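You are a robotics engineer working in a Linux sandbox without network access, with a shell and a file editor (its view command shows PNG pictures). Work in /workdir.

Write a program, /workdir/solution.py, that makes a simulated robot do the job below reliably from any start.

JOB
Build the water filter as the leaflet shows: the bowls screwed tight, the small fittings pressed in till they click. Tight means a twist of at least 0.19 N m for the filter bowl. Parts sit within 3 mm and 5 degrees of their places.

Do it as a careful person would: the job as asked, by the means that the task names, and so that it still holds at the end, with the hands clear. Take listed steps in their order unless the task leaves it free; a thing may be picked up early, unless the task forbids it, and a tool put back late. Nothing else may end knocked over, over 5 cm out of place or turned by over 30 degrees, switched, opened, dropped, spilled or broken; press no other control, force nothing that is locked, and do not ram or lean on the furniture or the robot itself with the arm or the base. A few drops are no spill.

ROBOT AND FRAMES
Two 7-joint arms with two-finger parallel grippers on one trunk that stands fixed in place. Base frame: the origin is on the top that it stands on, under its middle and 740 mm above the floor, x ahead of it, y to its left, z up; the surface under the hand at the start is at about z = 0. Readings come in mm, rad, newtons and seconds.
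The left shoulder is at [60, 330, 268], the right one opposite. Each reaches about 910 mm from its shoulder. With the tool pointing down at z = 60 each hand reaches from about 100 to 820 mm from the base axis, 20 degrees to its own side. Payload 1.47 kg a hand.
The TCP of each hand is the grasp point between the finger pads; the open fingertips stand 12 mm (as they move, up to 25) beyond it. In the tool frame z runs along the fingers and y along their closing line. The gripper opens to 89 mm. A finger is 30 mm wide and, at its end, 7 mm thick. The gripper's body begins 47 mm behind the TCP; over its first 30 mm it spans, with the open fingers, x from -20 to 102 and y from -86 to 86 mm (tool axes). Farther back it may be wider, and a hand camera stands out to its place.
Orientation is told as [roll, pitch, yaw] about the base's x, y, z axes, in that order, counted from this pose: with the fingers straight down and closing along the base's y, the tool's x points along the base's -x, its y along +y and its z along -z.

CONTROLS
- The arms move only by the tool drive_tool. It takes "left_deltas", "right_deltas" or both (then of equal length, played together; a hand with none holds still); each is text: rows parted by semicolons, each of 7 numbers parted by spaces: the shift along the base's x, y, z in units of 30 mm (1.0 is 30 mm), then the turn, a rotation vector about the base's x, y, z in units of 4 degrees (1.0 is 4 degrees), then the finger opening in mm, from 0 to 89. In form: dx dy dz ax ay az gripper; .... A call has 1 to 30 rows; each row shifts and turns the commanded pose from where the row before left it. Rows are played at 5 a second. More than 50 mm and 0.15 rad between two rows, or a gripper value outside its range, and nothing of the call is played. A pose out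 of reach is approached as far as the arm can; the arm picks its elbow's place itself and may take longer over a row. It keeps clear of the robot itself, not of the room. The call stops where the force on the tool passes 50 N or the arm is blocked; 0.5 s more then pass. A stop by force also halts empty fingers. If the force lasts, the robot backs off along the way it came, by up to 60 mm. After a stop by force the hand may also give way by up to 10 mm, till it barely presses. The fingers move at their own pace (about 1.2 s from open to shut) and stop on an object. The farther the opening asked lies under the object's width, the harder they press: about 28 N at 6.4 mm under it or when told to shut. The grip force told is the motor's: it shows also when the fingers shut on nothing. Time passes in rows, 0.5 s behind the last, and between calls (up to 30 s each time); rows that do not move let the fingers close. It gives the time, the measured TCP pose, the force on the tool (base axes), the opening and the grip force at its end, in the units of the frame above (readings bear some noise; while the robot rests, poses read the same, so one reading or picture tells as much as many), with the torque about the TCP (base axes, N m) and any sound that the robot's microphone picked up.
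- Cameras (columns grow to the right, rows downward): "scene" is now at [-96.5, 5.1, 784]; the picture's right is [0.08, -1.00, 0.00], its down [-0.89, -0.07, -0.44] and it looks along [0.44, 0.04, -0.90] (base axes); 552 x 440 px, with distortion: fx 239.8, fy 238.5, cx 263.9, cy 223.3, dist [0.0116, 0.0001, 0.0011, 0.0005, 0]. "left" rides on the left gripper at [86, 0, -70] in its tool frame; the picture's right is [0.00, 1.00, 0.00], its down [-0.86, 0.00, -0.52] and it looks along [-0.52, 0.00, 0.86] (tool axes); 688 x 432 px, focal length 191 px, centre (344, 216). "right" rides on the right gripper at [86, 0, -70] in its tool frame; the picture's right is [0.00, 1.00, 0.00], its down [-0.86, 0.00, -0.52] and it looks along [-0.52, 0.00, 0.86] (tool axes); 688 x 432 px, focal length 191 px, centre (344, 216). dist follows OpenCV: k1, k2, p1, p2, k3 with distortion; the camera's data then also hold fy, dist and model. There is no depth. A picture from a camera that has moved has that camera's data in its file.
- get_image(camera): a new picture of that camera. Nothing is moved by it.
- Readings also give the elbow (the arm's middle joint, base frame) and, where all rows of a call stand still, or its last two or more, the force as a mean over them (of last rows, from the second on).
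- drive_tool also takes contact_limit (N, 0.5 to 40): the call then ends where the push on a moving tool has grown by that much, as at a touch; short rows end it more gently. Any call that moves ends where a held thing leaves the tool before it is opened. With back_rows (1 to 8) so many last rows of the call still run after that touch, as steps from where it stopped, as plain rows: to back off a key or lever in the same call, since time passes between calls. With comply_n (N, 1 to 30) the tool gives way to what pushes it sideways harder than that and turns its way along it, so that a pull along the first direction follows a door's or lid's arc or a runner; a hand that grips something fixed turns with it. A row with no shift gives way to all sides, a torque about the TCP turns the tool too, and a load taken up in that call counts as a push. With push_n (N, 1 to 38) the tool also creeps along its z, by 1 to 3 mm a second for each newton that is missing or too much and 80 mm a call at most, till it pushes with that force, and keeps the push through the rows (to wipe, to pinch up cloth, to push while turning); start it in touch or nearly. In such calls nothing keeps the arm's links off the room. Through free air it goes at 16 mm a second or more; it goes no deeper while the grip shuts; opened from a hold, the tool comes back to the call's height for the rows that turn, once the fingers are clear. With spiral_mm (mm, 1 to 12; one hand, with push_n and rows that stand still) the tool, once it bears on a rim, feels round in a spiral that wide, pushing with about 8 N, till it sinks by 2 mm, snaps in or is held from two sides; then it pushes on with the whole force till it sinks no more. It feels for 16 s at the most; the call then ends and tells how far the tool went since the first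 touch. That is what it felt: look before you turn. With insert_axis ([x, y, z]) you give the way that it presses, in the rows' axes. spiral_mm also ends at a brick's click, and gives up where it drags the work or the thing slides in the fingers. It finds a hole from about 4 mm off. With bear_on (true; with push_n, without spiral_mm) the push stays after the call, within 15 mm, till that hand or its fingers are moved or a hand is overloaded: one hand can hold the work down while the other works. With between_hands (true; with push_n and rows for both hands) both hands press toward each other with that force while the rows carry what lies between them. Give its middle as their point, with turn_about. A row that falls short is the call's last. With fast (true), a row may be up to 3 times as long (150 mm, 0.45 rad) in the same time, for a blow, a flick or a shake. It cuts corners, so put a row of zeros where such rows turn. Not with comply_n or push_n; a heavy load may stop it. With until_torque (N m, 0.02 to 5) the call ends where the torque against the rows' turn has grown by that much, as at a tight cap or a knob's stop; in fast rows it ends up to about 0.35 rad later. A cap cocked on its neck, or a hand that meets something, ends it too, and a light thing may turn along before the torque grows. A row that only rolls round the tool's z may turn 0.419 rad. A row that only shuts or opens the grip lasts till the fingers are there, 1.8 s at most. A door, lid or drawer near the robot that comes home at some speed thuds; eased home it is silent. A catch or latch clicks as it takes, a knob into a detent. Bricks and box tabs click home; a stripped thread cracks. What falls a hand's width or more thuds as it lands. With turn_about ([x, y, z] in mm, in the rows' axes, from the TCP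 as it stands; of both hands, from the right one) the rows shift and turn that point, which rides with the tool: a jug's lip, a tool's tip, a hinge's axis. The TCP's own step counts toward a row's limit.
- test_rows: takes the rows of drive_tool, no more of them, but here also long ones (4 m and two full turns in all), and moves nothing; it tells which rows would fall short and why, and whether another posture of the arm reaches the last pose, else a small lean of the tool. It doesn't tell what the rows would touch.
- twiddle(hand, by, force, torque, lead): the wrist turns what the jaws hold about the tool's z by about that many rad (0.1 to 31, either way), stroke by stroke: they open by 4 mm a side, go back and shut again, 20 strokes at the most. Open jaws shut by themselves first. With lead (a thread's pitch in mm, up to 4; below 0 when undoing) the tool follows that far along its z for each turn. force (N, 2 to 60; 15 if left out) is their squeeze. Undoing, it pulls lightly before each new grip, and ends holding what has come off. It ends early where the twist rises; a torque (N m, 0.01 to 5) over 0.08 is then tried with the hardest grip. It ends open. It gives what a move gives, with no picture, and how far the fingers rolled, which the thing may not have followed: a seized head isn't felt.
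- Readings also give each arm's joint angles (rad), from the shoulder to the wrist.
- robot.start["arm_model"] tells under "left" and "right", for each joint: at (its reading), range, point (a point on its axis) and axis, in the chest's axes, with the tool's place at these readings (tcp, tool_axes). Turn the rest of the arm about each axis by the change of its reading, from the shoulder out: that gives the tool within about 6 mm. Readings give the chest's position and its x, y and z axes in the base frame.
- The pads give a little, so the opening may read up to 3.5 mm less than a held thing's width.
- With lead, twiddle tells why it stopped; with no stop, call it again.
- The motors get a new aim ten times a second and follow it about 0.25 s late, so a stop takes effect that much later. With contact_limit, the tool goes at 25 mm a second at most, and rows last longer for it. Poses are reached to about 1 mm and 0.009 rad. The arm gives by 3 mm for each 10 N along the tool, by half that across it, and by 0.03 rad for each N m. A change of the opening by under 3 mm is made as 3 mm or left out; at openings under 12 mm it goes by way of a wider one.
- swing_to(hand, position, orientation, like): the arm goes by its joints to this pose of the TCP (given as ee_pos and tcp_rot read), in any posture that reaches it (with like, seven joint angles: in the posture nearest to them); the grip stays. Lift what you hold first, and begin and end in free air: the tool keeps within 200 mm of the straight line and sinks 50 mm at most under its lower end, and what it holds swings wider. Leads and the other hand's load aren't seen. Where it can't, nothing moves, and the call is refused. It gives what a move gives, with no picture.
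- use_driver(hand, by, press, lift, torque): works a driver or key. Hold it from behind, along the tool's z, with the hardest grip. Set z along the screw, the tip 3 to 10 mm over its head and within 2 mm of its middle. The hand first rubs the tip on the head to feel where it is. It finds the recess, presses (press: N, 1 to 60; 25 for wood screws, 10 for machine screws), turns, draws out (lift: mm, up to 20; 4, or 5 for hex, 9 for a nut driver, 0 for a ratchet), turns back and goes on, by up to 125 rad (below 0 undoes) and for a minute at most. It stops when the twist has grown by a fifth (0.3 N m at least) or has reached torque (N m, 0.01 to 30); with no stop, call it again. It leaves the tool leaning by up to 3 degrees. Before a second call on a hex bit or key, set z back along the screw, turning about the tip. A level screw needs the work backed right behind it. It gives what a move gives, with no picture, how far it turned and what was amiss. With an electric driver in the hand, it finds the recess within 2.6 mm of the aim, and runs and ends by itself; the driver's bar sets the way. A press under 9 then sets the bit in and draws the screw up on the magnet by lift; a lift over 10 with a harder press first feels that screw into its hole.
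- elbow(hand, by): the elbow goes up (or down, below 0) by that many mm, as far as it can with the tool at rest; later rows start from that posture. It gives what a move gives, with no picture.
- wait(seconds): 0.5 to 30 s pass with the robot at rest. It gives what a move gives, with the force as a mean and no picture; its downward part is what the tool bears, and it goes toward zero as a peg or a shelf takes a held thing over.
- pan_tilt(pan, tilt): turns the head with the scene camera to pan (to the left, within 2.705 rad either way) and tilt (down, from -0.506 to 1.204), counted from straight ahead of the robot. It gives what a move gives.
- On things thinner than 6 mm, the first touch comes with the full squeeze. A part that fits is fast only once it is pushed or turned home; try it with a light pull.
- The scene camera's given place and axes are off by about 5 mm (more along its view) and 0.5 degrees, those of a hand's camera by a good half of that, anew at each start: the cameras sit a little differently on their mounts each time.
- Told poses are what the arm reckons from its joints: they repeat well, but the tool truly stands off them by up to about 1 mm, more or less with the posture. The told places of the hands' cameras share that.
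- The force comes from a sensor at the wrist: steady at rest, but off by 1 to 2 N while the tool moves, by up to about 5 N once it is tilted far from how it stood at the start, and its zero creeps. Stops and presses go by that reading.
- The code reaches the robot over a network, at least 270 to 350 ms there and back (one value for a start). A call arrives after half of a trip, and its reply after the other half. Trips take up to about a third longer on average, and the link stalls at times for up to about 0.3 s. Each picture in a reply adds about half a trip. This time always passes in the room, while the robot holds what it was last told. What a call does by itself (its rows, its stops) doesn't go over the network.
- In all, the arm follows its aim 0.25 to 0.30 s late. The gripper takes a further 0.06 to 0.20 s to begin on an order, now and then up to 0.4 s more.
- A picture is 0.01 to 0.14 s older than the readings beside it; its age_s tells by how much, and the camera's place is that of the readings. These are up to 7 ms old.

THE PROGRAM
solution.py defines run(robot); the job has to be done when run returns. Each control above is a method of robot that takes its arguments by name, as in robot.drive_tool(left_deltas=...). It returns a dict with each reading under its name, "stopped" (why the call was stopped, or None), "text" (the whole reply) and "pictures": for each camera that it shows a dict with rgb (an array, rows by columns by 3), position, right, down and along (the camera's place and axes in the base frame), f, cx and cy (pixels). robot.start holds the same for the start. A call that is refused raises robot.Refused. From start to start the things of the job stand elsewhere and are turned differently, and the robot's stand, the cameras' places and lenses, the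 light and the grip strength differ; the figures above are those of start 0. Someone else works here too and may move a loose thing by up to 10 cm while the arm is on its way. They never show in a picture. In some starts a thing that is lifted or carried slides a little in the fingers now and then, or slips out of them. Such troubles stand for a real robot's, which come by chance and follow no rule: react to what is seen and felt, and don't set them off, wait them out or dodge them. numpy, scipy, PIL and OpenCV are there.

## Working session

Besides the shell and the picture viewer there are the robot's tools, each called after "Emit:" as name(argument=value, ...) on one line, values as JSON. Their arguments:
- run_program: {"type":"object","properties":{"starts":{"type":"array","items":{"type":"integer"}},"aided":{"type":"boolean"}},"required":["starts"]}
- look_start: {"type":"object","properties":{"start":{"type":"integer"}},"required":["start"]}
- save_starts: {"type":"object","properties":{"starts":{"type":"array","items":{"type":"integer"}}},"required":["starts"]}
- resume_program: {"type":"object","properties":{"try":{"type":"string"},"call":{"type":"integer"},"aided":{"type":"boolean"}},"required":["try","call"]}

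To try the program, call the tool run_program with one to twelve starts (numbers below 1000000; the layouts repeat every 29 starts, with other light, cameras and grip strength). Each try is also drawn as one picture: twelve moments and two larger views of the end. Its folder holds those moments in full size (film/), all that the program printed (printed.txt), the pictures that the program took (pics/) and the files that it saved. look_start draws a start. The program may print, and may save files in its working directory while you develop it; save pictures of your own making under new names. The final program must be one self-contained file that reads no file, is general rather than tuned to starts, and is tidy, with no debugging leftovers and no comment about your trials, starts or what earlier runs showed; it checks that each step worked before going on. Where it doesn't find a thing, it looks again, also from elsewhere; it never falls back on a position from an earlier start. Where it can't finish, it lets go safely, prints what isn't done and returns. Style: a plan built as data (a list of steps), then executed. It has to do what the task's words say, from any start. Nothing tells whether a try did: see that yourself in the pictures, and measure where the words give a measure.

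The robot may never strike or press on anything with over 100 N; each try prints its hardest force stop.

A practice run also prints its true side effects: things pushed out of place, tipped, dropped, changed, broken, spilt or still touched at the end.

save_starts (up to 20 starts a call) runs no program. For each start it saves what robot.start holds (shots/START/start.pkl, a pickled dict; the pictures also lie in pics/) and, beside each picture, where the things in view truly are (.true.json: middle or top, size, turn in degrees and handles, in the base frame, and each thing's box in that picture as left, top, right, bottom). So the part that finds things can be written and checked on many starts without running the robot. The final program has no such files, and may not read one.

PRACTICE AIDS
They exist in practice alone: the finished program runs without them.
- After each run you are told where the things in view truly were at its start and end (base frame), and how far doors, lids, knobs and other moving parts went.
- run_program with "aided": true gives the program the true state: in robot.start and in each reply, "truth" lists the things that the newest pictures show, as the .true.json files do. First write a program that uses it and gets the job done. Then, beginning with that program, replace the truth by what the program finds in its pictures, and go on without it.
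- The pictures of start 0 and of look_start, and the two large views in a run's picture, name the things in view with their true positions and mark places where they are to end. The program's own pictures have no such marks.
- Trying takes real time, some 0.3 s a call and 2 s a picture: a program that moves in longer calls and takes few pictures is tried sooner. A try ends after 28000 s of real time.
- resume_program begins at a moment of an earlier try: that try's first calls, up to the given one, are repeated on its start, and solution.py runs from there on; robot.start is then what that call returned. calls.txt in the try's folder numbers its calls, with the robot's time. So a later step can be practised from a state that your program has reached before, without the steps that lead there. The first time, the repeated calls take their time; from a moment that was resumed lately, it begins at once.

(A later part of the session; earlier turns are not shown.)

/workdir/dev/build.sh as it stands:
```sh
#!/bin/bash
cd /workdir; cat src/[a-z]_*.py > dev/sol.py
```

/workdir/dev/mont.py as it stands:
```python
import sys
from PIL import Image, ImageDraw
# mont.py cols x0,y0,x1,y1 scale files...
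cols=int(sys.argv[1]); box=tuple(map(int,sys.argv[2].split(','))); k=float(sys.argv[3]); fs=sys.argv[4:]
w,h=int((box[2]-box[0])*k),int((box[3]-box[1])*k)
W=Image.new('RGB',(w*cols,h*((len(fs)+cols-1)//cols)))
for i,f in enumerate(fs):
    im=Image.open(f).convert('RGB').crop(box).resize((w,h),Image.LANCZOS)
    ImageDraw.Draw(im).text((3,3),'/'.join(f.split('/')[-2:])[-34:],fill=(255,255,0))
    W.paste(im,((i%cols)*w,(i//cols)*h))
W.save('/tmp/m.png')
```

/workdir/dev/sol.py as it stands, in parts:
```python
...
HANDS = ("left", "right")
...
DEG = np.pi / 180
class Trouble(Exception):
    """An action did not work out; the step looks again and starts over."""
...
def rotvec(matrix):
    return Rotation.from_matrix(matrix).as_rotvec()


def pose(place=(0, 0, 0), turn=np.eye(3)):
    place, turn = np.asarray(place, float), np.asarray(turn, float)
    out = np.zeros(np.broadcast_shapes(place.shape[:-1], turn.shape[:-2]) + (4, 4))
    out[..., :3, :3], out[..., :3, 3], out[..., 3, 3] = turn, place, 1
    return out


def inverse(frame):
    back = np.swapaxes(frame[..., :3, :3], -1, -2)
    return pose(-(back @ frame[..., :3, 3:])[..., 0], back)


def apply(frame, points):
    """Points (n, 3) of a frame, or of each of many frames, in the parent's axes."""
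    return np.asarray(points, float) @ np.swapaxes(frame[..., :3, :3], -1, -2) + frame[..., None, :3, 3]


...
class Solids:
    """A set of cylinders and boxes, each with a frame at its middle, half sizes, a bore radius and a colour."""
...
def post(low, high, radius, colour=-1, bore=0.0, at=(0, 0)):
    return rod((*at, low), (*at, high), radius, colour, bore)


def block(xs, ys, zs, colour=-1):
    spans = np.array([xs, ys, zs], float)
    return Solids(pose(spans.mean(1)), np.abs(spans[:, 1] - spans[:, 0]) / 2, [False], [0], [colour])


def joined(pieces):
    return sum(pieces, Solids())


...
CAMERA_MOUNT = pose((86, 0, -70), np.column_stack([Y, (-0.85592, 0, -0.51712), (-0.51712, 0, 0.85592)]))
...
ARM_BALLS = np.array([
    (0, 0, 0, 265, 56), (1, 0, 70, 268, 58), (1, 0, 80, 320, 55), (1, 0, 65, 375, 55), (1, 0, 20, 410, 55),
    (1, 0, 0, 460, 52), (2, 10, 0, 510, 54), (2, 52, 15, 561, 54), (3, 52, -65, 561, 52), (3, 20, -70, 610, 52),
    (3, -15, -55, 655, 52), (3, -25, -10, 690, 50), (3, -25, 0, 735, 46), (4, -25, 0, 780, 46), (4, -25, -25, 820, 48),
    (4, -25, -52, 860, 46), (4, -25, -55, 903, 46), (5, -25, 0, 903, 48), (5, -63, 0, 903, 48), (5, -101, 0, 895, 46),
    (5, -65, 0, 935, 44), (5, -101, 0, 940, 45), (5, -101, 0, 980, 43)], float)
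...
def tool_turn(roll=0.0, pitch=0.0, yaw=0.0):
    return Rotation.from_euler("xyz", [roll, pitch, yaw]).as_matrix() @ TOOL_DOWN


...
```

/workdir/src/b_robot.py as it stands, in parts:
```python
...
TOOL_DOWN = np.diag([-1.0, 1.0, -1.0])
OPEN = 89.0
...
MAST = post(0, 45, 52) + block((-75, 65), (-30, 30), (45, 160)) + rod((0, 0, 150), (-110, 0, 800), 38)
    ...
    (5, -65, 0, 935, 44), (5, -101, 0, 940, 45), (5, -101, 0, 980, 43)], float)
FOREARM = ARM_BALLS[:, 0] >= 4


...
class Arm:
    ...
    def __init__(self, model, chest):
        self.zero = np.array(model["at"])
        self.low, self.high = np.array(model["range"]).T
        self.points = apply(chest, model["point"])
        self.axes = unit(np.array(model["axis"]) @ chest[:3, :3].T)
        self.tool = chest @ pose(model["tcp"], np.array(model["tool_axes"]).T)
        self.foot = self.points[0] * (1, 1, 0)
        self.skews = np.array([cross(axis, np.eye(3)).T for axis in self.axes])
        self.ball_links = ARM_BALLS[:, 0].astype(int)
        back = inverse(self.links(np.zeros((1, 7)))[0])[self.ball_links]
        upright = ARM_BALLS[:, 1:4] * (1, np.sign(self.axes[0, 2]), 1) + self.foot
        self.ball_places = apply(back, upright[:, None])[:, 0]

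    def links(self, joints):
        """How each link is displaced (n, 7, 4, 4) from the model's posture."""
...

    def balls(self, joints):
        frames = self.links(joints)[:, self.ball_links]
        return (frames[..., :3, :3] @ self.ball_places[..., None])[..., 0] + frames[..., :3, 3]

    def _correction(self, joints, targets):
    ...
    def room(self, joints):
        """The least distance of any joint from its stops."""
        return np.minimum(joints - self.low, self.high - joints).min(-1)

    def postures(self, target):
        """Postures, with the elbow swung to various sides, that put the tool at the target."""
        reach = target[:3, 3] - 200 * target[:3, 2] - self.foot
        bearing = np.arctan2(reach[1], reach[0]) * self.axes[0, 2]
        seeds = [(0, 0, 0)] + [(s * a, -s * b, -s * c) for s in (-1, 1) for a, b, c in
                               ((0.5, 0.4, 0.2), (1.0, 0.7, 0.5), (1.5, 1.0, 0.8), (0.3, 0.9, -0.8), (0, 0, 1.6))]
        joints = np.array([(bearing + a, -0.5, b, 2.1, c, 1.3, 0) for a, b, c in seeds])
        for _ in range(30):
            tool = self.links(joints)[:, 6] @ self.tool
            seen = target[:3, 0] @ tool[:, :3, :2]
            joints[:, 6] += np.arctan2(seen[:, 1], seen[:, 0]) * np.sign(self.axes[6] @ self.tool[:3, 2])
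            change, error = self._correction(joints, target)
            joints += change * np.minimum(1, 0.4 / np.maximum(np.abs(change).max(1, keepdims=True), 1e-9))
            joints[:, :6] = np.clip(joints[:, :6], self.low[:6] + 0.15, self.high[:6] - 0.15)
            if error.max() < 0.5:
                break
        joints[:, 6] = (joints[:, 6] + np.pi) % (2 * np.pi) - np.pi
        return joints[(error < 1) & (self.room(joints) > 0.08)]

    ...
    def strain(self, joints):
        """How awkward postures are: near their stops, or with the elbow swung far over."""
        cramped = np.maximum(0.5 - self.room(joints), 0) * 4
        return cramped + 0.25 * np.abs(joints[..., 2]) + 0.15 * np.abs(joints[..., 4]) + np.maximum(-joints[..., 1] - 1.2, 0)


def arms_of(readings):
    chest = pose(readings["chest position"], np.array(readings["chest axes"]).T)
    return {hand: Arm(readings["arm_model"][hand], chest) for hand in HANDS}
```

View /tmp/m.png

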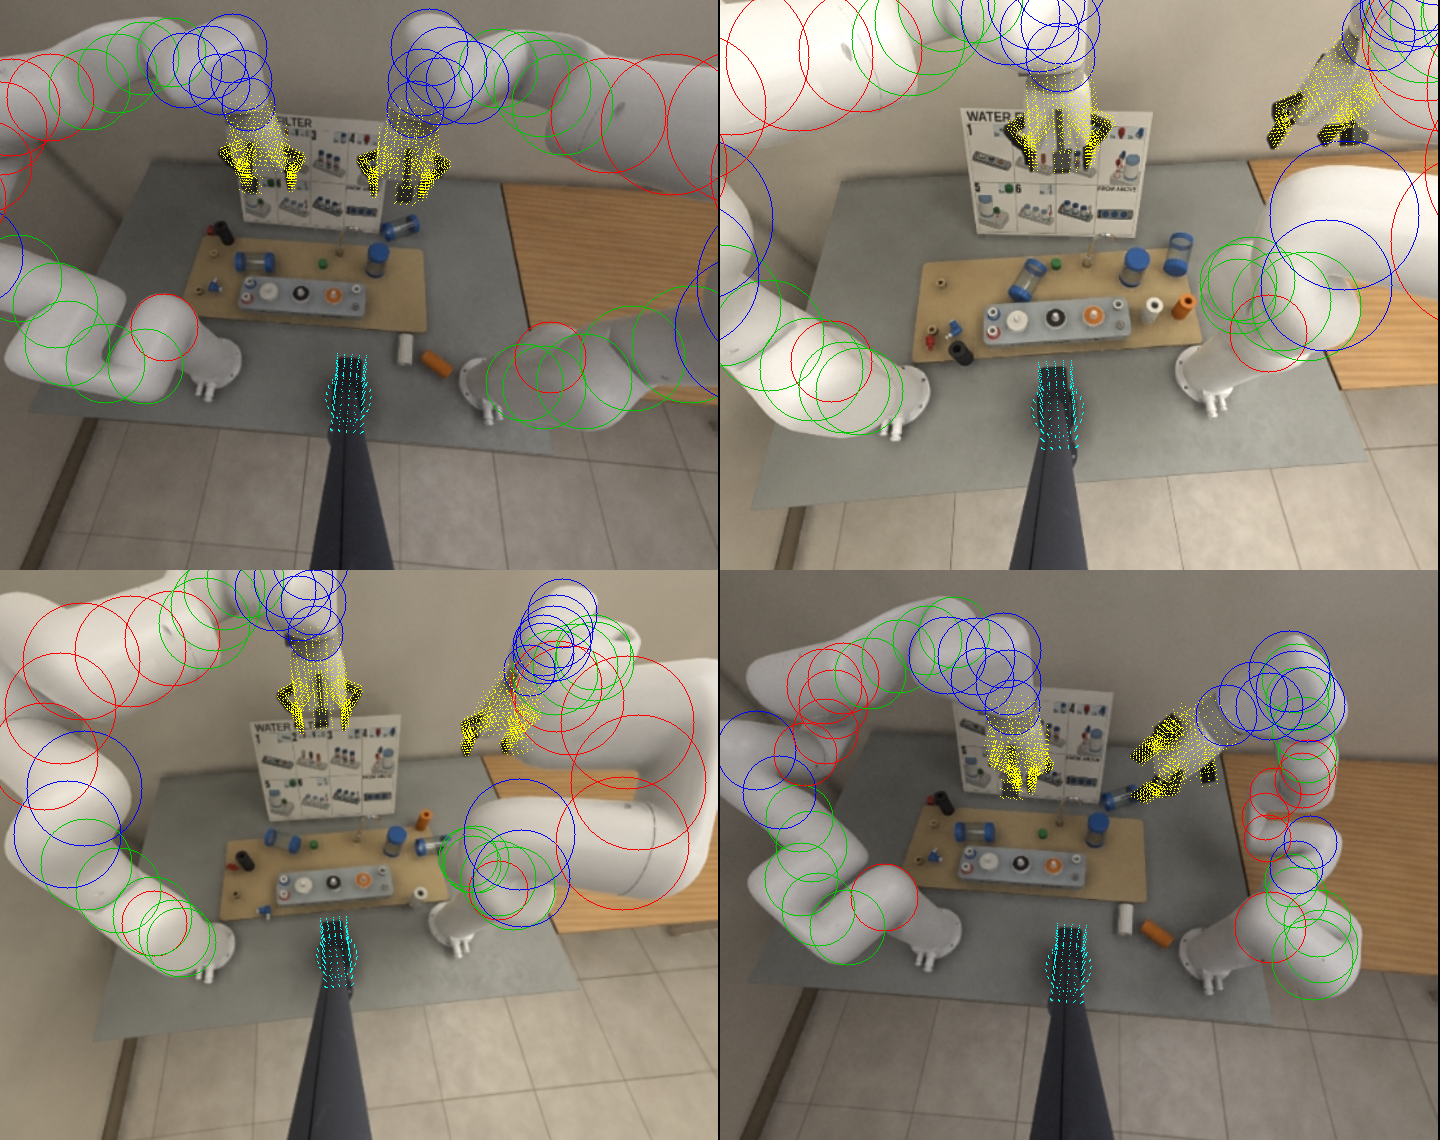

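```bash
cd /workdir
cd dev; python - <<'E'
from sol import *
import pickle,glob
np.set_printoptions(precision=2,suppress=True,linewidth=170)
def cam(P): return pose(P['position'],np.column_stack([P['right'],P['down'],P['along']]))
for s in range(0,29,3):
    d=pickle.load(open(f'../shots/{s}/start.pkl','rb'))
    o=[]
    for h in HANDS:
        T=pose(d[h+'_ee_pos'],tool_turn(*d[h+'_tcp_rot'])); M=inverse(T)@cam(d['pictures'][h]); E=inverse(CAMERA_MOUNT)@M
        o+=[M[:3,3],rotvec(E[:3,:3])/DEG,np.array(d[h+'_ee_pos']).round()]
    print(s,*o)
for f in sorted(glob.glob('../runs/005_start0/b*.pkl')):
    d=pickle.load(open(f,'rb')); r=d['read']
    for h in HANDS:
        T=pose(r[h+'_ee_pos'],tool_turn(*r[h+'_tcp_rot'])); M=inverse(T)@cam(d['P'])
        if np.linalg.norm(M[:3,3])<130: print(f[-6:],h,M[:3,3],rotvec((inverse(CAMERA_MOUNT)@M)[:3,:3])/DEG)
print({k:v for k,v in d['P'].items() if k!='rgb'})
E
```

```text
0 [ 86.46  -0.02 -69.97] [-0.1  -0.04  0.06] [413. 210. 271.] [ 85.8  -0.8 -70.3] [-0.1  -0.02  0.02] [386. -70. 297.]
3 [ 86.43  -0.3  -69.89] [ 0.02  0.14 -0.04] [341. 194. 349.] [ 86.9  -0.7 -69.9] [ 0.03  0.08 -0.06] [ 378. -104.  336.]
6 [ 86.04   0.07 -70.13] [-0.01 -0.05 -0.07] [393. 243. 357.] [ 86.     1.26 -70.  ] [-0.06 -0.01 -0.05] [ 379. -100.  309.]
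9 [ 86.4  -0.1 -69.9] [ 0.03  0.   -0.07] [390. -33. 323.] [ 85.1    0.27 -70.1 ] [ 0.05  0.01 -0.03] [ 420. -483.  318.]
12 [ 85.9    0.06 -70.2 ] [ 0.01 -0.07  0.11] [462. -15. 357.] [ 85.3   -0.17 -70.  ] [-0.   -0.04  0.03] [ 414. -404.  302.]
15 [ 86.2   0.  -70.1] [ 0.    0.01 -0.03] [374. 116. 352.] [ 85.2   0.5 -69.7] [ 0.03  0.03 -0.01] [ 343. -190.  360.]
18 [ 86.4   0.1 -70. ] [-0.    0.01 -0.05] [317.  47. 368.] [ 87.24  -0.6  -70.23] [-0.05  0.    0.02] [ 398. -236.  308.]
21 [ 86.4   -0.13 -70.2 ] [-0.01 -0.03  0.1 ] [317.  46. 368.] [ 85.4    0.27 -70.  ] [-0.02  0.    0.12] [ 347. -306.  346.]
24 [ 86.04   0.35 -70.13] [ 0.04 -0.14 -0.07] [382.  84. 335.] [ 85.66   1.17 -70.07] [ 0.14 -0.08 -0.04] [ 354. -168.  355.]
27 [ 86.44   0.23 -70.23] [-0.01  0.07  0.06] [415. 206. 305.] [ 87.4  -0.1 -69.9] [-0.01  0.06 -0.02] [ 444. -132.  276.]
b0.pkl left [ 87.1    0.33 -70.59] [-0.16 -0.06  0.03]
b1.pkl left [ 86.14   0.02 -69.93] [0.02 0.05 0.14]
b2.pkl left [ 86.43  -0.07 -70.1 ] [0.04 0.04 0.07]
b3.pkl left [ 86.06  -0.28 -70.05] [0.03 0.09 0.12]
b4.pkl left [ 86.34  -0.54 -70.33] [-0.11  0.13  0.12]
b5.pkl left [ 86.84  -0.05 -69.53] [-0.16 -0.08  0.1 ]
b6.pkl left [ 85.98   0.02 -70.73] [-0.02 -0.17 -0.05]
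b7.pkl left [ 86.48  -0.15 -69.43] [-0.33 -0.23 -0.1 ]
b8.pkl left [ 86.26   0.23 -69.5 ] [-0.14 -0.16 -0.16]
{'position': array([147.8, 220.5, 163.8]), 'right': array([0., 1., 0.]), 'down': array([ 0.62, -0.  ,  0.78]), 'along': array([ 0.78, -0.  , -0.62]), 'f': 191.2, 'cx': 344.0, 'cy': 216.0, 'age_s': 0.049}
```

```bash
cd /workdir; ls runs/003_start0; python dev/mont.py 1 120,20,570,330 3 $(ls runs/003_start0/*.png | grep -v film | head -1)
```

```text
calls.txt
film
film.png
leaf0.pkl
leaf0.png
leaf1.pkl
leaf1.png
leaf2.pkl
leaf2.png
leaf3.pkl
leaf3.png
leaf4.pkl
leaf4.png
leaf5.pkl
leaf5.png
leaf6.pkl
leaf6.png
leaf7.pkl
leaf7.png
pics
printed.txt
solution.py
```

```bash
cd /workdir; python dev/mont.py 2 0,0,688,330 1.4 runs/003_start0/leaf[0-7].png
```

```text
(no output)
```

View /tmp/m.png

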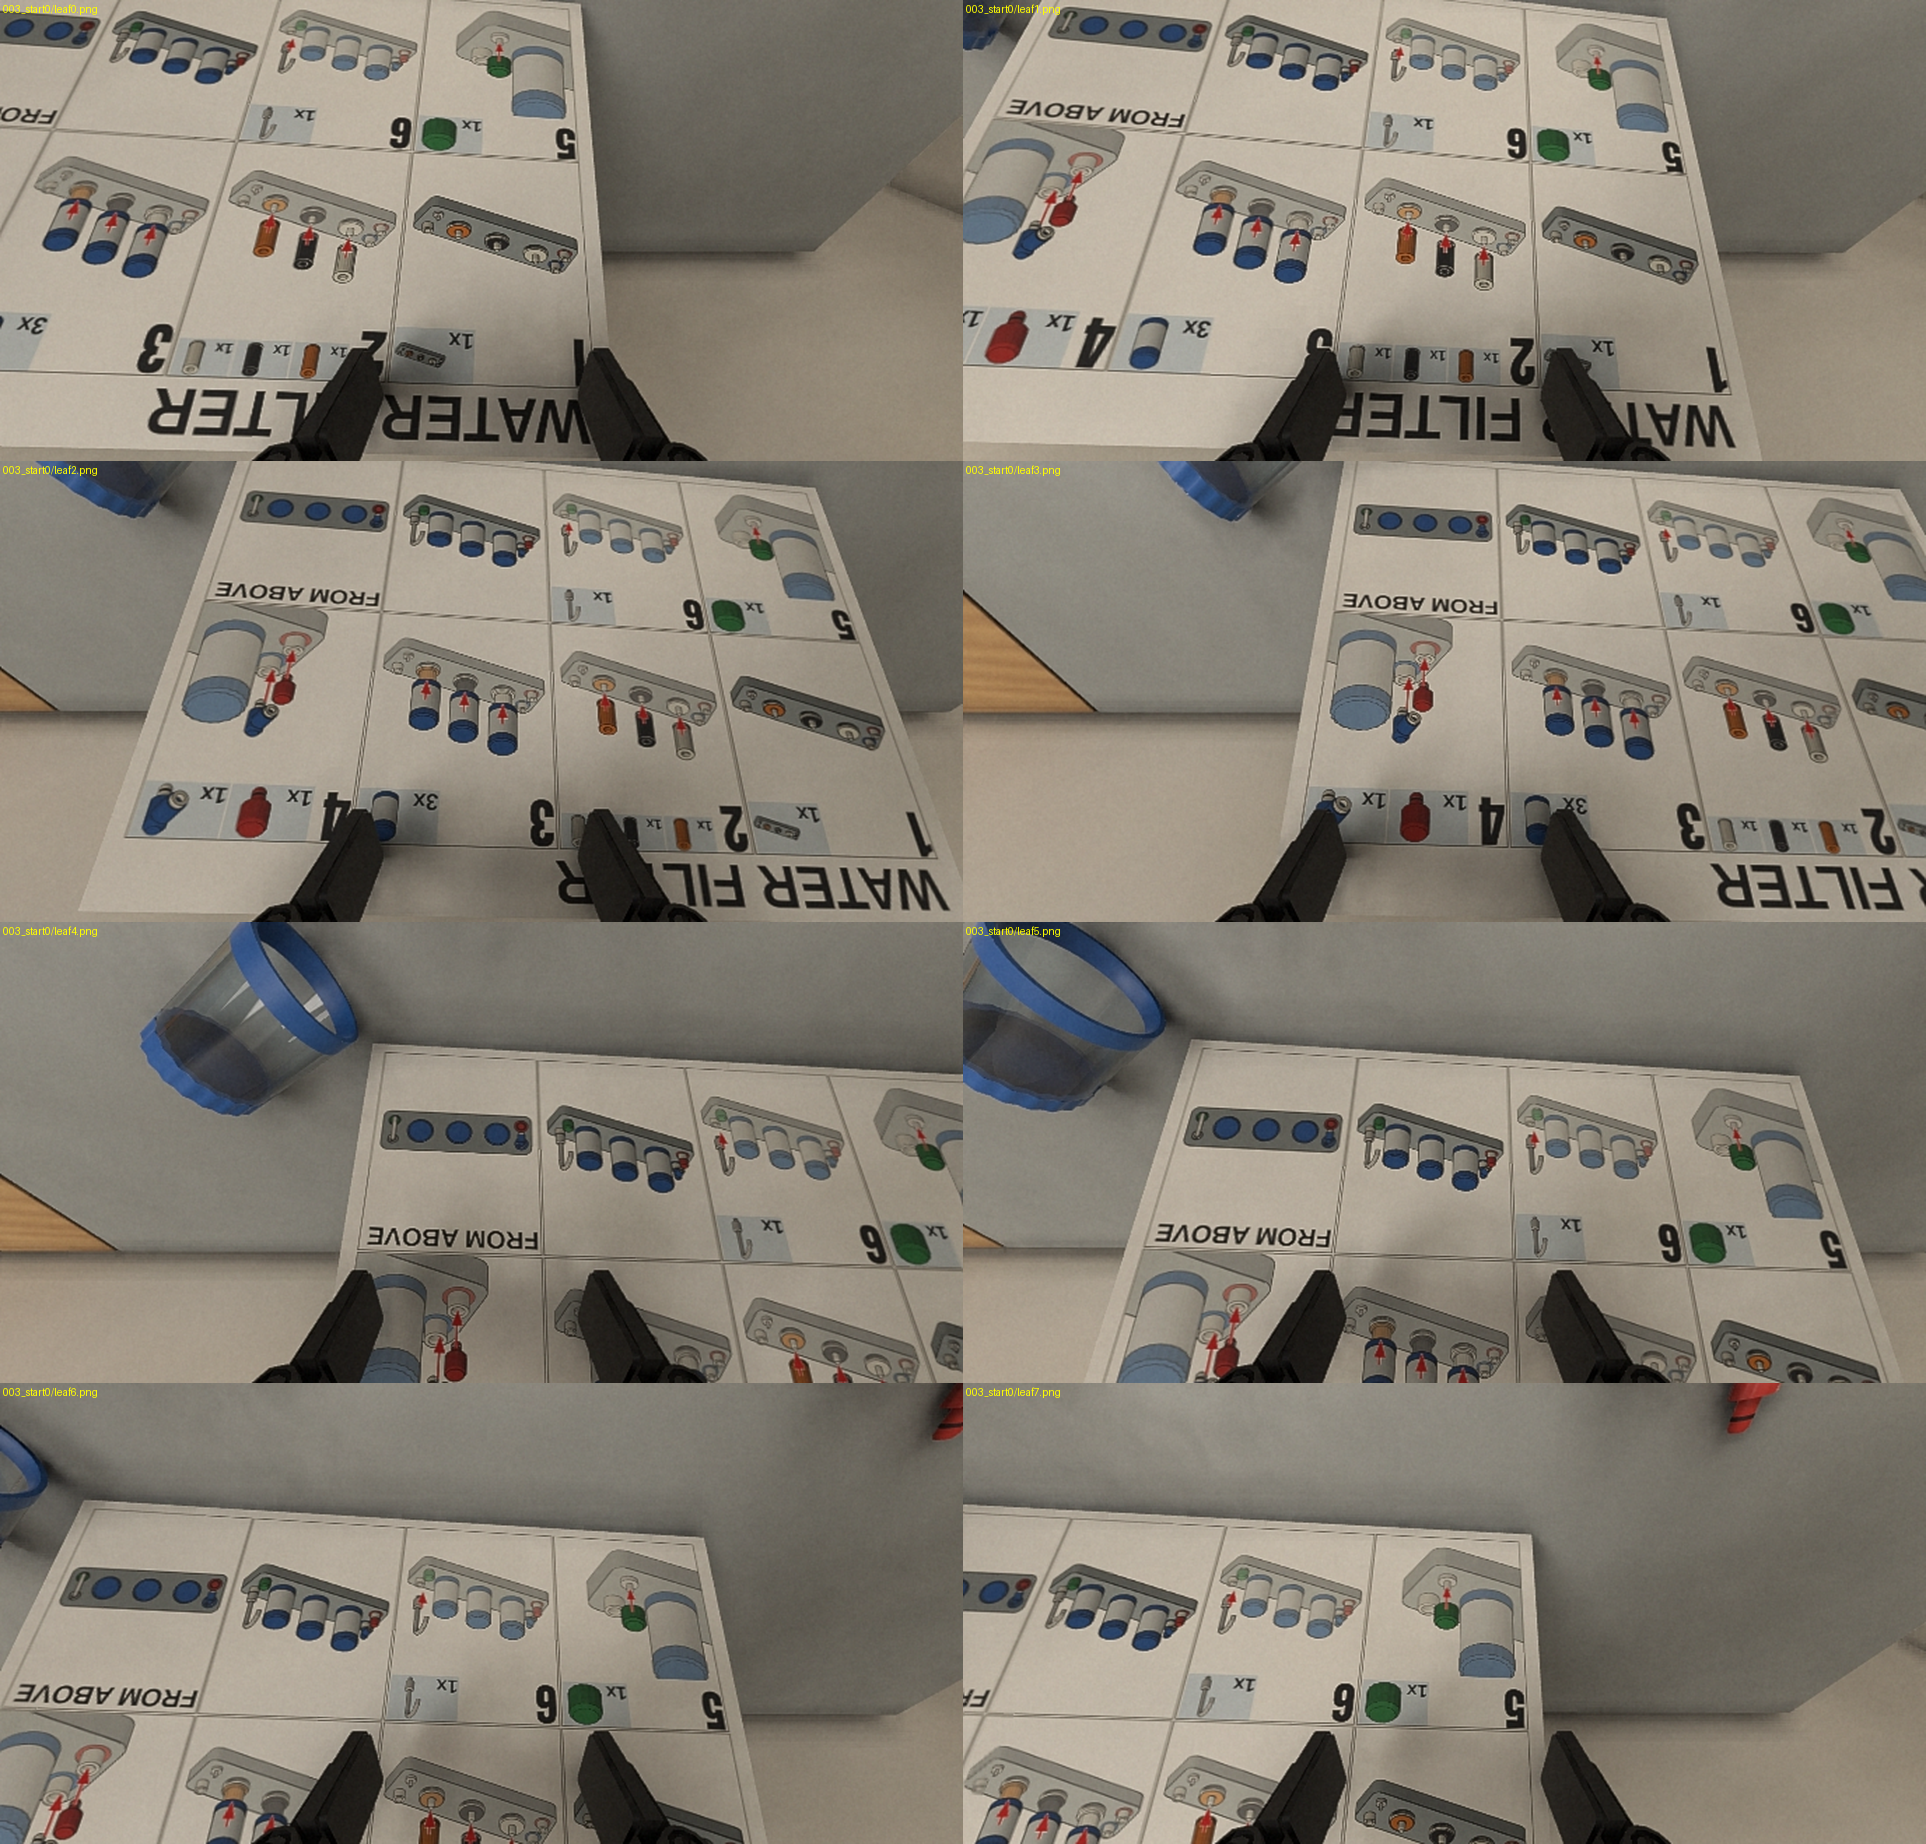

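```bash
cd /workdir; python - <<'E'
s=open('src/b_robot.py').read()
s=s.replace("FOREARM = ARM_BALLS[:, 0] >= 4\n",'''UPPER_ARM, FOREARM, WRIST = ARM_BALLS[:, 0] <= 2, ARM_BALLS[:, 0] >= 4, ARM_BALLS[:, 0] >= 5
# Balls (x, y, z, radius) that cover a gripper at any opening, in the tool frame.
HAND_BALLS = np.array([(0, 0, 0, 32), (0, 48, -5, 27), (0, -48, -5, 27), (0, 62, -45, 28), (0, -62, -45, 28), (0, 26, -78, 40),
                       (0, -26, -78, 40), (0, 0, -130, 50), (88, 0, -80, 27), (55, 0, -106, 18), (-42, 0, -105, 34)], float)
''')
s=s.replace('''    def balls(self, joints):
        frames = self.links(joints)[:, self.ball_links]
        return (frames[..., :3, :3] @ self.ball_places[..., None])[..., 0] + frames[..., :3, 3]
''','''    def tools(self, joints):
        return self.links(joints)[:, 6] @ self.tool

    def balls(self, joints):
        frames = self.links(joints)[:, self.ball_links]
        return (frames[..., :3, :3] @ self.ball_places[..., None])[..., 0] + frames[..., :3, 3]

    def solids(self, joints):
        """The arm and its gripper in one posture, roughly."""
        middles = np.vstack([self.balls(joints[None])[0], apply(self.tools(joints[None])[0], HAND_BALLS[:, :3])])
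        radii = np.r_[ARM_BALLS[:, 4], HAND_BALLS[:, 3]]
        return Solids(pose(middles), radii[:, None] * (1, 1, 0.85), radii > 0, 0 * radii, 0 * radii - 1)

    def clearance(self, joints, obstacles, with_hand=False):
        """For each posture, how far the arm, and the gripper if asked, keep from the obstacles and from each other."""
        balls, hand = self.balls(joints), apply(self.tools(joints), HAND_BALLS[:, :3])
        gaps = obstacles.clearance(balls[:, ~UPPER_ARM], ARM_BALLS[~UPPER_ARM, 4])
        if with_hand:
            gaps = np.minimum(gaps, obstacles.clearance(hand, HAND_BALLS[:, 3]))
        outer, radii = np.concatenate([balls[:, WRIST], hand], 1), np.r_[ARM_BALLS[WRIST, 4], HAND_BALLS[:, 3]]
        apart = np.linalg.norm(outer[:, :, None] - balls[:, None, UPPER_ARM], axis=3) - radii[:, None] - ARM_BALLS[UPPER_ARM, 4]
        return np.minimum(gaps, apart.min((1, 2)))
''')
s=s.replace("        self.skews =","        self.column = post(0, 250, 54, at=self.foot[:2]) + post(0, 45, 66, at=self.foot[:2])\n        self.skews =")
s=s.replace("tool = self.links(joints)[:, 6] @ self.tool\n            seen","tool = self.tools(joints)\n            seen")
open('src/b_robot.py','w').write(s)
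E
cat > src/e_motion.py <<'E'
# ---------------------------------------------------------------------------------------------------- moving

class Body:
    """The robot: passes orders on and keeps the newest readings."""

    def __init__(self, robot):
        self.robot, self.readings = robot, dict(robot.start)
        self.hands = [Hand(self, name, arm) for name, arm in arms_of(robot.start).items()]
        self.frame = MAST + joined(hand.arm.column for hand in self.hands)

    def call(self, control, **arguments):
        try:
            reply = getattr(self.robot, control)(**arguments)
        except self.robot.Refused as refusal:
            raise Trouble(f"{control} was refused: {refusal}") from None
        self.readings.update(reply)
        return reply

    def other(self, hand):
        return self.hands[hand is self.hands[0]]


class Hand:
    """One arm with its gripper and its camera."""

    def __init__(self, body, name, arm):
        self.body, self.name, self.arm = body, name, arm
        self.side = np.sign(arm.foot[1])
        self.aim, self.opening = self.tool, OPEN
        self.mount_error = np.eye(4)

    def _reading(self, key):
        return np.asarray(self.body.readings[f"{self.name}_{key}"], float)

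    tool = property(lambda self: pose(self._reading("ee_pos"), tool_turn(*self._reading("tcp_rot"))))
    joints = property(lambda self: self._reading("joint angles"))
    gap = property(lambda self: float(self._reading("finger_gap")))
    force = property(lambda self: self._reading("ft_force"))
    moment = property(lambda self: self._reading("moment"))

    def surroundings(self):
        """The rest of the robot."""
        other = self.body.other(self)
        return self.body.frame + other.arm.solids(other.joints)

    def drive(self, path, opening=None, **options):
        """Plays poses as rows; gives the last reply, with the sounds of all calls in its text."""
        self.opening = self.opening if opening is None else float(np.clip(opening, 0, OPEN))
        text = ""
        for first in range(0, len(path), 30):
            rows = []
            for target in path[first:first + 30]:
                shift, turn = target[:3, 3] - self.aim[:3, 3], rotvec(target[:3, :3] @ self.aim[:3, :3].T)
                rows.append(" ".join(f"{value:.4f}" for value in (*shift / 30, *turn / (4 * DEG), self.opening)))
                self.aim = target
            try:
                reply = self.body.call("drive_tool", **{f"{self.name}_deltas": ";".join(rows)}, **options)
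            except Trouble:
                self.aim = self.tool
                raise
            text += reply["text"]
            if reply["stopped"] or "out of reach" in reply["text"] or "push_n" in options:
                self.aim = self.tool
                break
        return {**reply, "text": text}

    def swing(self, goal, obstacles):
        """Takes the empty hand to a posture by its joints, round the obstacles."""
        corners = self.route(goal, obstacles)
        if corners is None:
            raise Trouble(f"no free way for the {self.name} arm")
        for start, end in zip(corners, corners[1:]):
            count = int(np.ceil(max(np.abs(end - start)[:6].max() / 0.9, 0.1)))
            for joints in np.linspace(start, end, count + 1)[1:]:
                target = self.arm.tools(joints[None])[0]
                angles = Rotation.from_matrix(target[:3, :3] @ TOOL_DOWN).as_euler("xyz")
                reply = self.body.call("swing_to", hand=self.name, position=target[:3, 3].tolist(),
                                       orientation=angles.tolist(), like=joints.tolist())
                self.aim = self.tool
                if reply["stopped"]:
                    raise Trouble(f"the swing was stopped: {reply['stopped']}")
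                self.aim = target

    def route(self, goal, obstacles):
        """Postures from the present one to the goal between which the joints can turn evenly, or None."""
        ends = np.array([self.joints, goal])
        needed = min(22.0, self.arm.clearance(ends, obstacles, True).min() - 3)
        scatter = np.random.default_rng(0).normal(size=(150, 7)) * np.linspace(0.15, 0.8, 150)[:, None] * (1, 1, 1, 1, 1, 1, 0.5)
        stops = ends.mean(0) + scatter
        stops = stops[(self.arm.room(stops) > 0.15) & (self.arm.clearance(stops, obstacles, True) > 30)]
        for corners in [ends] + [np.array([ends[0], stop, goal]) for stop in stops]:
            legs = [np.linspace(a, b, int(np.abs(b - a).max() / 0.06) + 2) for a, b in zip(corners, corners[1:])]
            if all(self.arm.clearance(leg, obstacles, True).min() >= needed for leg in legs):
                return corners
        return None

    def go_to(self, targets, obstacles):
        """Swings to the handiest of some poses."""
        choices = np.concatenate([self.arm.postures(target) for target in targets])
        if len(choices):
            choices = choices[self.arm.clearance(choices, obstacles, True) > 20]
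        effort = self.arm.strain(choices) + 0.15 * np.abs(choices - self.joints).sum(1)
        for goal in choices[np.argsort(effort)[:6]]:
            if self.route(goal, obstacles) is not None:
                return self.swing(goal, obstacles)
        raise Trouble(f"the {self.name} hand cannot get there")
E
cat > dev/collect.py <<'E'
import sys; sys.path.insert(0,'/workdir/dev')
from sol import *
import pickle
def run(robot):
    b=Body(robot); out=dict(start={k:v for k,v in robot.start.items()},views=[])
    unk=block((-300,900),(-900,900),(-50,180))+block((520,900),(-900,900),(0,290))+block((650,900),(-900,900),(0,900))
    def park(h): h.go_to([pose((90,h.side*620,330),tool_turn(yaw=y)) for y in np.arange(8)*np.pi/4],unk+h.surroundings())
    L,R=b.hands
    for h in (R,L):
        try: park(h)
        except Trouble as e: print('park',h.name,e)
    for h in (L,R):
        for (x,y,yaw) in [(290,400,0),(290,130,0),(340,130,180),(340,400,180)]:
            try: h.go_to([pose((x,h.side*y,250),tool_turn(yaw=(yaw+d)*DEG)) for d in(-12,0,12)],unk+h.surroundings())
            except Trouble as e: print(h.name,x,y,yaw,e); continue
            b.call('wait',seconds=0.5); r=b.call('get_image',camera=h.name)
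            out['views'].append(dict(hand=h.name,P=r['pictures'][h.name],truth=r.get('truth'),read={k:v for k,v in b.readings.items() if k not in('pictures','truth','text','arm_model')}))
        park(h)
    print('time',b.readings['time'],'cpu',time.process_time())
    pickle.dump(out,open('survey.pkl','wb'))
E
bash dev/build.sh; echo "import sys; sys.path.insert(0,'/workdir/dev')
from collect import run" > solution.py
```

```text
(no output)
```

Emit:
run_program(starts=[0,9], aided=true)

```text
start 0: the program ran to its end; ended at 65 s after 37 calls; force stops 0; side effects: none; picture: runs/011_start0/film.png
truly, at the start (base frame, mm): white cartridge middle [126.0, -136.0, 17.0], turned -93.0 degrees; black cartridge middle [423.0, 385.0, 44.0], turned -19.0 degrees; orange cartridge middle [97.0, -211.0, 18.0], turned 145.0 degrees; filter bowl middle [339.0, 279.0, 36.0], turned 94.0 degrees; filter bowl middle [358.0, -55.0, 57.0], turned -90.0 degrees; filter bowl middle [497.0, -126.0, 29.0], turned 26.0 degrees; filter spout middle [403.0, 23.0, 76.0], turned 0.0 degrees; inlet elbow middle [269.0, 379.0, 16.0], turned 19.0 degrees; flush stopper middle [458.0, 449.0, 9.0], turned 102.0 degrees; flow knob middle [359.0, 95.0, 19.0], turned 31.0 degrees; water filter leaflet middle [592.0, 144.0, 133.0], turned -92.0 degrees; beige work board middle [308.0, 135.0, 12.0], turned -90.0 degrees; filter base middle [246.0, 135.0, 39.0], turned -90.0 degrees
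truly, at the end (base frame, mm): white cartridge middle [126.0, -136.0, 17.0], turned -93.0 degrees; black cartridge middle [423.0, 385.0, 44.0], turned -19.0 degrees; orange cartridge middle [97.0, -211.0, 18.0], turned 145.0 degrees; filter bowl middle [339.0, 279.0, 36.0], turned 94.0 degrees; filter bowl middle [358.0, -55.0, 57.0], turned -90.0 degrees; filter bowl middle [497.0, -126.0, 29.0], turned 26.0 degrees; filter spout middle [403.0, 23.0, 76.0], turned 0.0 degrees; inlet elbow middle [269.0, 379.0, 16.0], turned 19.0 degrees; flush stopper middle [458.0, 449.0, 9.0], turned 102.0 degrees; flow knob middle [359.0, 95.0, 19.0], turned 31.0 degrees
time 65.0 cpu 1.784794823

start 9: the program ran to its end; ended at 64 s after 36 calls; force stops 0; side effects: none; picture: runs/011_start9/film.png
truly, at the start (base frame, mm): white cartridge middle [200.0, -229.0, 44.0], turned -7.0 degrees; black cartridge middle [130.0, 194.0, 44.0], turned -21.0 degrees; orange cartridge middle [205.0, -304.0, 44.0], turned -66.0 degrees; filter bowl middle [299.0, 49.0, 36.0], turned -29.0 degrees; filter bowl middle [308.0, -205.0, 57.0], turned -90.0 degrees; filter bowl middle [349.0, -326.0, 36.0], turned -2.0 degrees; filter spout middle [353.0, -127.0, 76.0], turned 0.0 degrees; inlet elbow middle [198.0, 227.0, 16.0], turned 152.0 degrees; flush stopper middle [167.0, 273.0, 18.0], turned 100.0 degrees; flow knob middle [354.0, -22.0, 19.0], turned -85.0 degrees; water filter leaflet middle [545.0, -36.0, 133.0], turned -96.0 degrees; beige work board middle [258.0, -15.0, 12.0], turned -90.0 degrees; filter base middle [196.0, -15.0, 39.0], turned -90.0 degrees
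truly, at the end (base frame, mm): white cartridge middle [200.0, -229.0, 44.0], turned -7.0 degrees; black cartridge middle [130.0, 194.0, 44.0], turned -21.0 degrees; orange cartridge middle [205.0, -304.0, 44.0], turned -66.0 degrees; filter bowl middle [299.0, 49.0, 36.0], turned -29.0 degrees; filter bowl middle [308.0, -205.0, 57.0], turned -90.0 degrees; filter bowl middle [349.0, -326.0, 36.0], turned -2.0 degrees; filter spout middle [353.0, -127.0, 76.0], turned 0.0 degrees; inlet elbow middle [198.0, 227.0, 16.0], turned 152.0 degrees; flush stopper middle [167.0, 273.0, 18.0], turned 100.0 degrees; flow knob middle [354.0, -22.0, 19.0], turned -85.0 degrees
time 63.8 cpu 1.900950479
```

```bash
cd /workdir/dev; python - <<'E'
from sol import *
import pickle,glob
np.set_printoptions(precision=2,suppress=True,linewidth=170)
def cam(P): return pose(P['position'],np.column_stack([P['right'],P['down'],P['along']]))
for s in (0,9):
    d=pickle.load(open(f'../runs/011_start{s}/survey.pkl','rb')); arms=arms_of(d['start'])
    for v in d['views']:
        h=v['hand']; r=v['read']
        T=pose(r[h+'_ee_pos'],tool_turn(*r[h+'_tcp_rot'])); M=inverse(T)@cam(v['P']); F=arms[h].tools(np.array([r[h+'_joint angles']]))[0]
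        print(h,M[:3,3],rotvec((inverse(CAMERA_MOUNT)@M)[:3,:3])/DEG,'fk',(inverse(F)@cam(v['P']))[:3,3],T[:3,3],np.array(r[h+'_joint angles']))
    if s==9: cv2.imwrite('/tmp/m.png',np.vstack([np.hstack([v['P']['rgb'] for v in d['views'][k:k+2]]) for k in (0,2,4,6)])[:,:,::-1])
print(v['P']['right'],v['P']['down'],v['P']['along'])
E
ls ../runs/011_start0/pics | head -30; cat ../runs/011_start0/pics/*left.json | head -40
```

```text
left [ 86.15   0.01 -70.15] [-0.06 -0.    0.06] fk [ 86.18  -0.18 -69.99] [290.9 399.8 249.9] [ 0.81 -1.23 -0.69  2.6  -0.65  1.66 -2.47]
left [ 86.44  -0.12 -69.83] [-0.13 -0.01  0.04] fk [ 86.33   0.06 -69.73] [289.9 130.2 250. ] [ 0.72 -0.59 -0.    2.51 -0.    1.23 -2.42]
left [ 85.98   0.13 -69.87] [ 0.13 -0.08  0.06] fk [ 86.08  -0.21 -69.45] [340.3 130.  249.4] [ 0.59 -0.44  0.03  2.4   0.02  1.18  0.4 ]
left [ 86.06   0.07 -69.87] [ 0.07 -0.01  0.05] fk [ 85.93   0.74 -69.34] [340.6 399.4 250. ] [-0.24 -0.65 -0.01  2.55 -0.    1.25 -0.03]
right [ 85.84  -0.94 -70.33] [-0.08  0.03  0.02] fk [ 86.02  -1.16 -69.88] [ 290.  -400.4  249.3] [ 0.81 -1.24 -0.69  2.6  -0.65  1.67 -2.46]
right [ 86.    -0.81 -70.  ] [-0.1  -0.03  0.05] fk [ 85.8   -0.98 -69.7 ] [ 290.1 -130.5  249.7] [ 0.72 -0.59 -0.01  2.51 -0.01  1.22 -2.42]
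right [ 86.69   0.57 -70.25] [ 0.1  -0.    0.05] fk [ 86.46   1.18 -69.77] [ 339.7 -131.4  250.3] [ 0.59 -0.45  0.02  2.4   0.02  1.19  0.39]
right [ 86.72   0.34 -70.11] [ 0.1  -0.04 -0.01] fk [ 86.53   0.75 -69.62] [ 340.6 -399.8  250.2] [-0.24 -0.65 -0.01  2.55 -0.01  1.25 -0.04]
left [ 86.38  -0.12 -69.66] [ 0.01  0.05 -0.01] fk [ 86.12   0.23 -69.99] [290.1 400.1 250.6] [ 0.81 -1.24 -0.69  2.6  -0.65  1.67 -2.46]
left [ 86.02  -0.07 -70.14] [ 0.11 -0.01 -0.08] fk [ 85.77   0.06 -70.13] [289.8 130.3 250.1] [ 0.72 -0.59 -0.    2.51 -0.    1.22 -2.42]
left [ 86.18  -0.12 -70.07] [-0.04  0.1  -0.03] fk [ 86.33  -0.01 -69.93] [340.3 130.2 249.8] [ 0.59 -0.44  0.02  2.4   0.01  1.18  0.4 ]
left [ 86.38   0.21 -70.  ] [-0.03 -0.03 -0.05] fk [ 86.15   0.32 -70.23] [340.8 399.8 249.9] [-0.23 -0.65 -0.01  2.55 -0.01  1.24 -0.03]
right [ 84.92   0.   -70.27] [ 0.07  0.01 -0.01] fk [ 84.93  -0.2  -70.14] [ 290.  -400.1  249.9] [-0.52 -0.87  0.17  2.65  0.13  1.35  2.49]
right [ 85.56   0.71 -69.92] [-0.05 -0.04 -0.04] fk [ 85.55   0.5  -70.12] [ 289.5 -130.5  249.9] [ 0.57 -0.59  0.12  2.51  0.07  1.23 -2.28]
right [ 87.37   0.13 -70.08] [-0.04  0.05 -0.05] fk [ 87.47   0.12 -70.  ] [ 340.2 -130.2  249.9] [ 0.53 -0.44  0.07  2.4   0.04  1.18  0.37]
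right [ 87.15  -0.57 -70.07] [-0.03  0.06 -0.05] fk [ 87.37  -1.31 -70.65] [ 340.2 -400.   249.9] [-0.24 -0.65 -0.01  2.55 -0.01  1.25 -0.03]
[-0.21 -0.98  0.  ] [-0.84  0.18  0.52] [-0.51  0.11 -0.85]
000_left.json
000_left.png
000_right.json
000_right.png
000_scene.json
000_scene.png
012_left.json
012_left.png
016_left.json
016_left.png
020_left.json
020_left.png
024_left.json
024_left.png
033_right.json
033_right.png
036_right.json
036_right.png
040_right.json
040_right.png
044_right.json
044_right.png
{"position": [326.8, 209.7, 341.2], "right": [0.0043, 1.0, 0.0019], "down": [0.8541, -0.0046, 0.5203], "along": [0.5203, -0.0006, -0.8541], "f": 191.2, "cx": 344.0, "cy": 216.0, "age_s": 0.027}{"position": [206.3, 382.1, 319.7], "right": [-0.2056, 0.9787, -0.0015], "down": [0.835, 0.1762, 0.5214], "along": [0.5105, 0.1059, -0.8533], "f": 191.2, "cx": 344.0, "cy": 216.0, "age_s": 0.034}{"position": [203.6, 129.7, 320.0], "right": [-0.0014, 1.0, 0.0032], "down": [0.8558, -0.0005, 0.5174], "along": [0.5174, 0.0034, -0.8558], "f": 191.2, "cx": 344.0, "cy": 216.0, "age_s": 0.024}{"position": [424.6, 112.4, 319.1], "right": [-0.2076, -0.9782, 0.0033], "down": [-0.837, 0.1794, 0.5169], "along": [-0.5061, 0.1046, -0.8561], "f": 191.2, "cx": 344.0, "cy": 216.0, "age_s": 0.042}{"position": [424.9, 417.4, 319.7], "right": [0.2073, -0.9783, 0.0023], "down": [-0.8372, -0.1762, 0.5177], "along": [-0.5061, -0.1093, -0.8556], "f": 191.2, "cx": 344.0, "cy": 216.0, "age_s": 0.023}
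```

View /tmp/m.png

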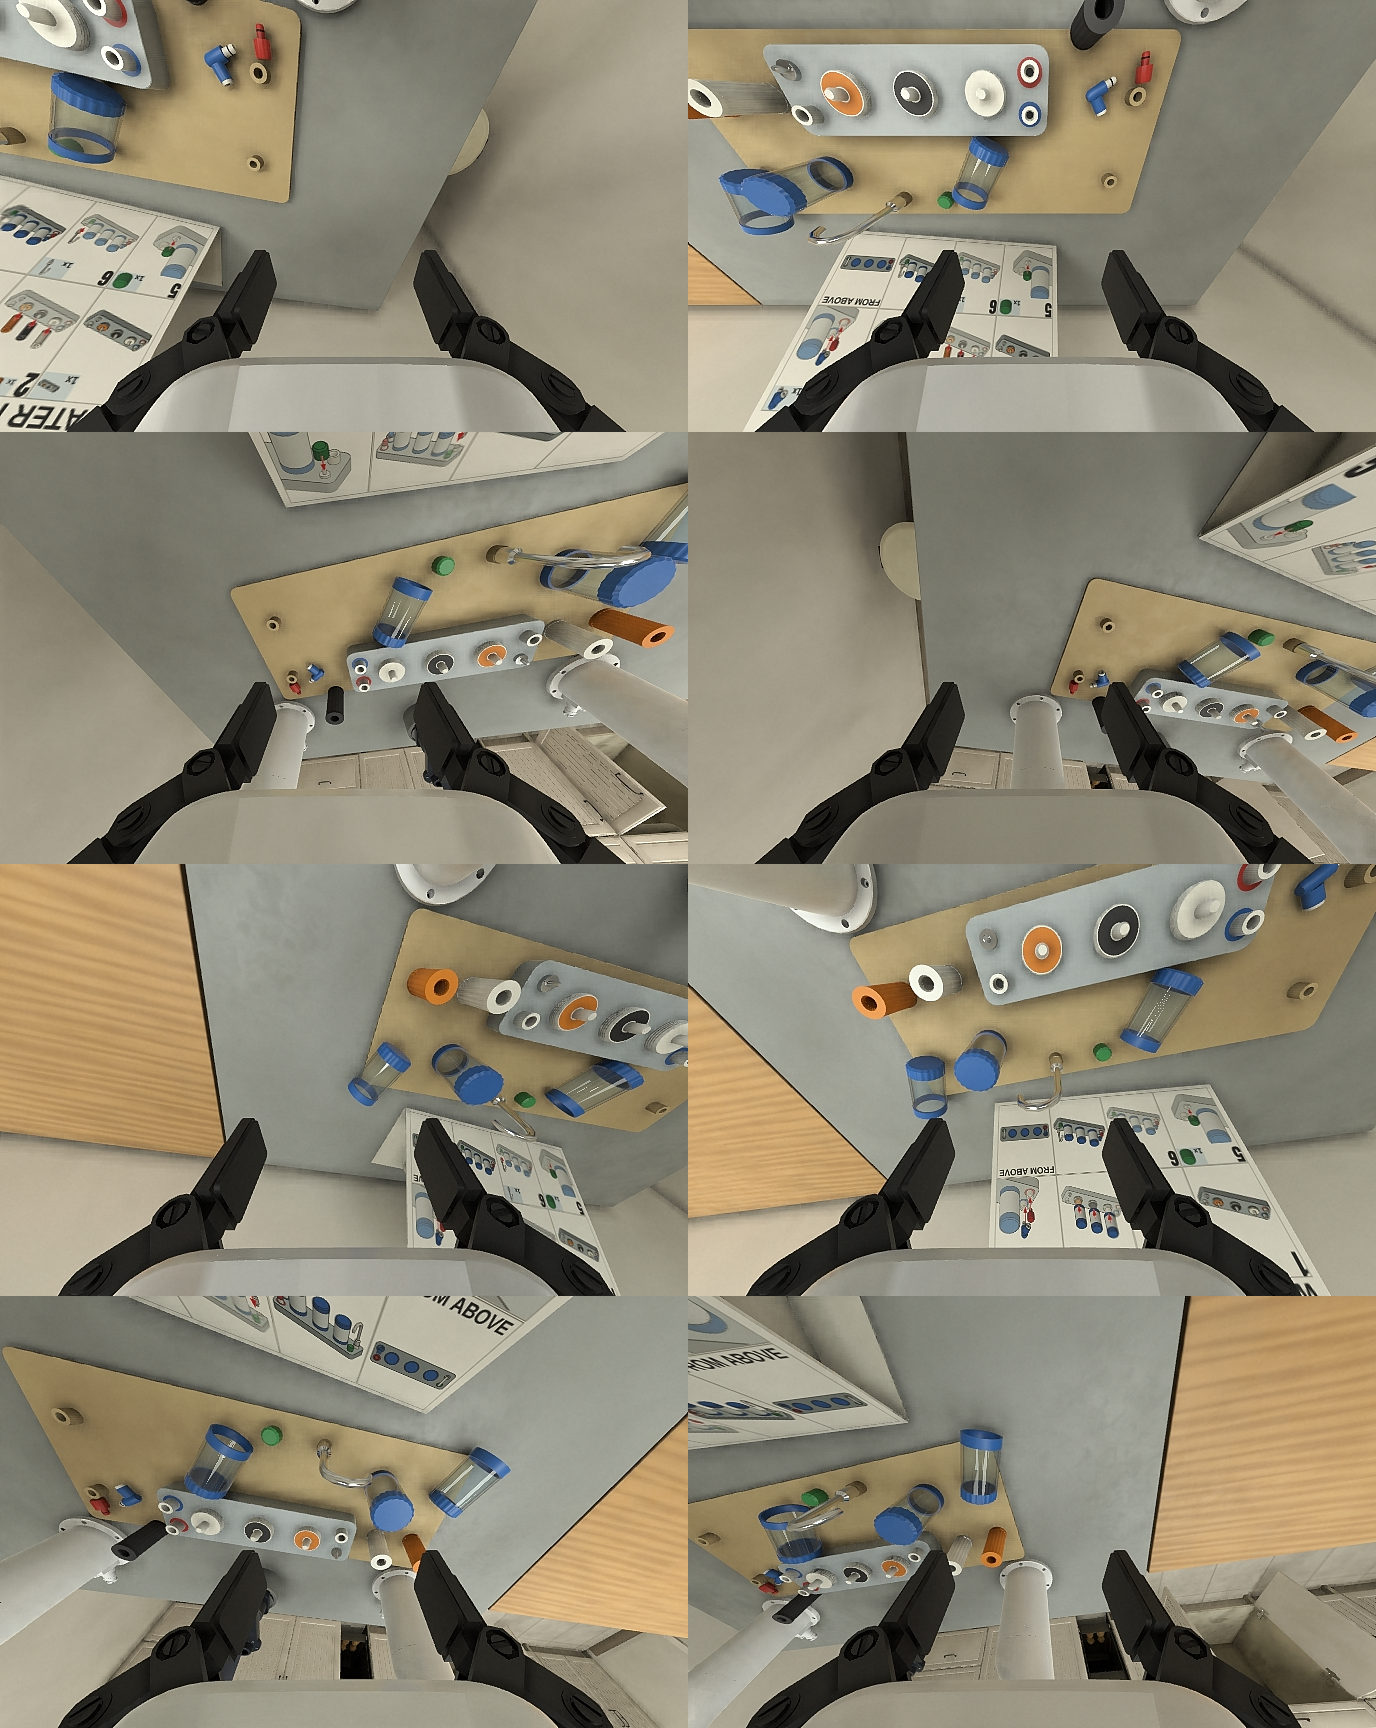

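```bash
cd /workdir; sed -i 's/\[(290,400,0),(290,130,0),(340,130,180),(340,400,180)\]/[(250,390,-90*h.side),(235,130,0),(345,130,180),(345,380,180)]/; s/for d in(-12,0,12)/for d in(0,)/' dev/collect.py; grep -n "for (x,y" -A1 dev/collect.py
```

```text
13:        for (x,y,yaw) in [(250,390,-90*h.side),(235,130,0),(345,130,180),(345,380,180)]:
14-            try: h.go_to([pose((x,h.side*y,250),tool_turn(yaw=(yaw+d)*DEG)) for d in(0,)],unk+h.surroundings())
```

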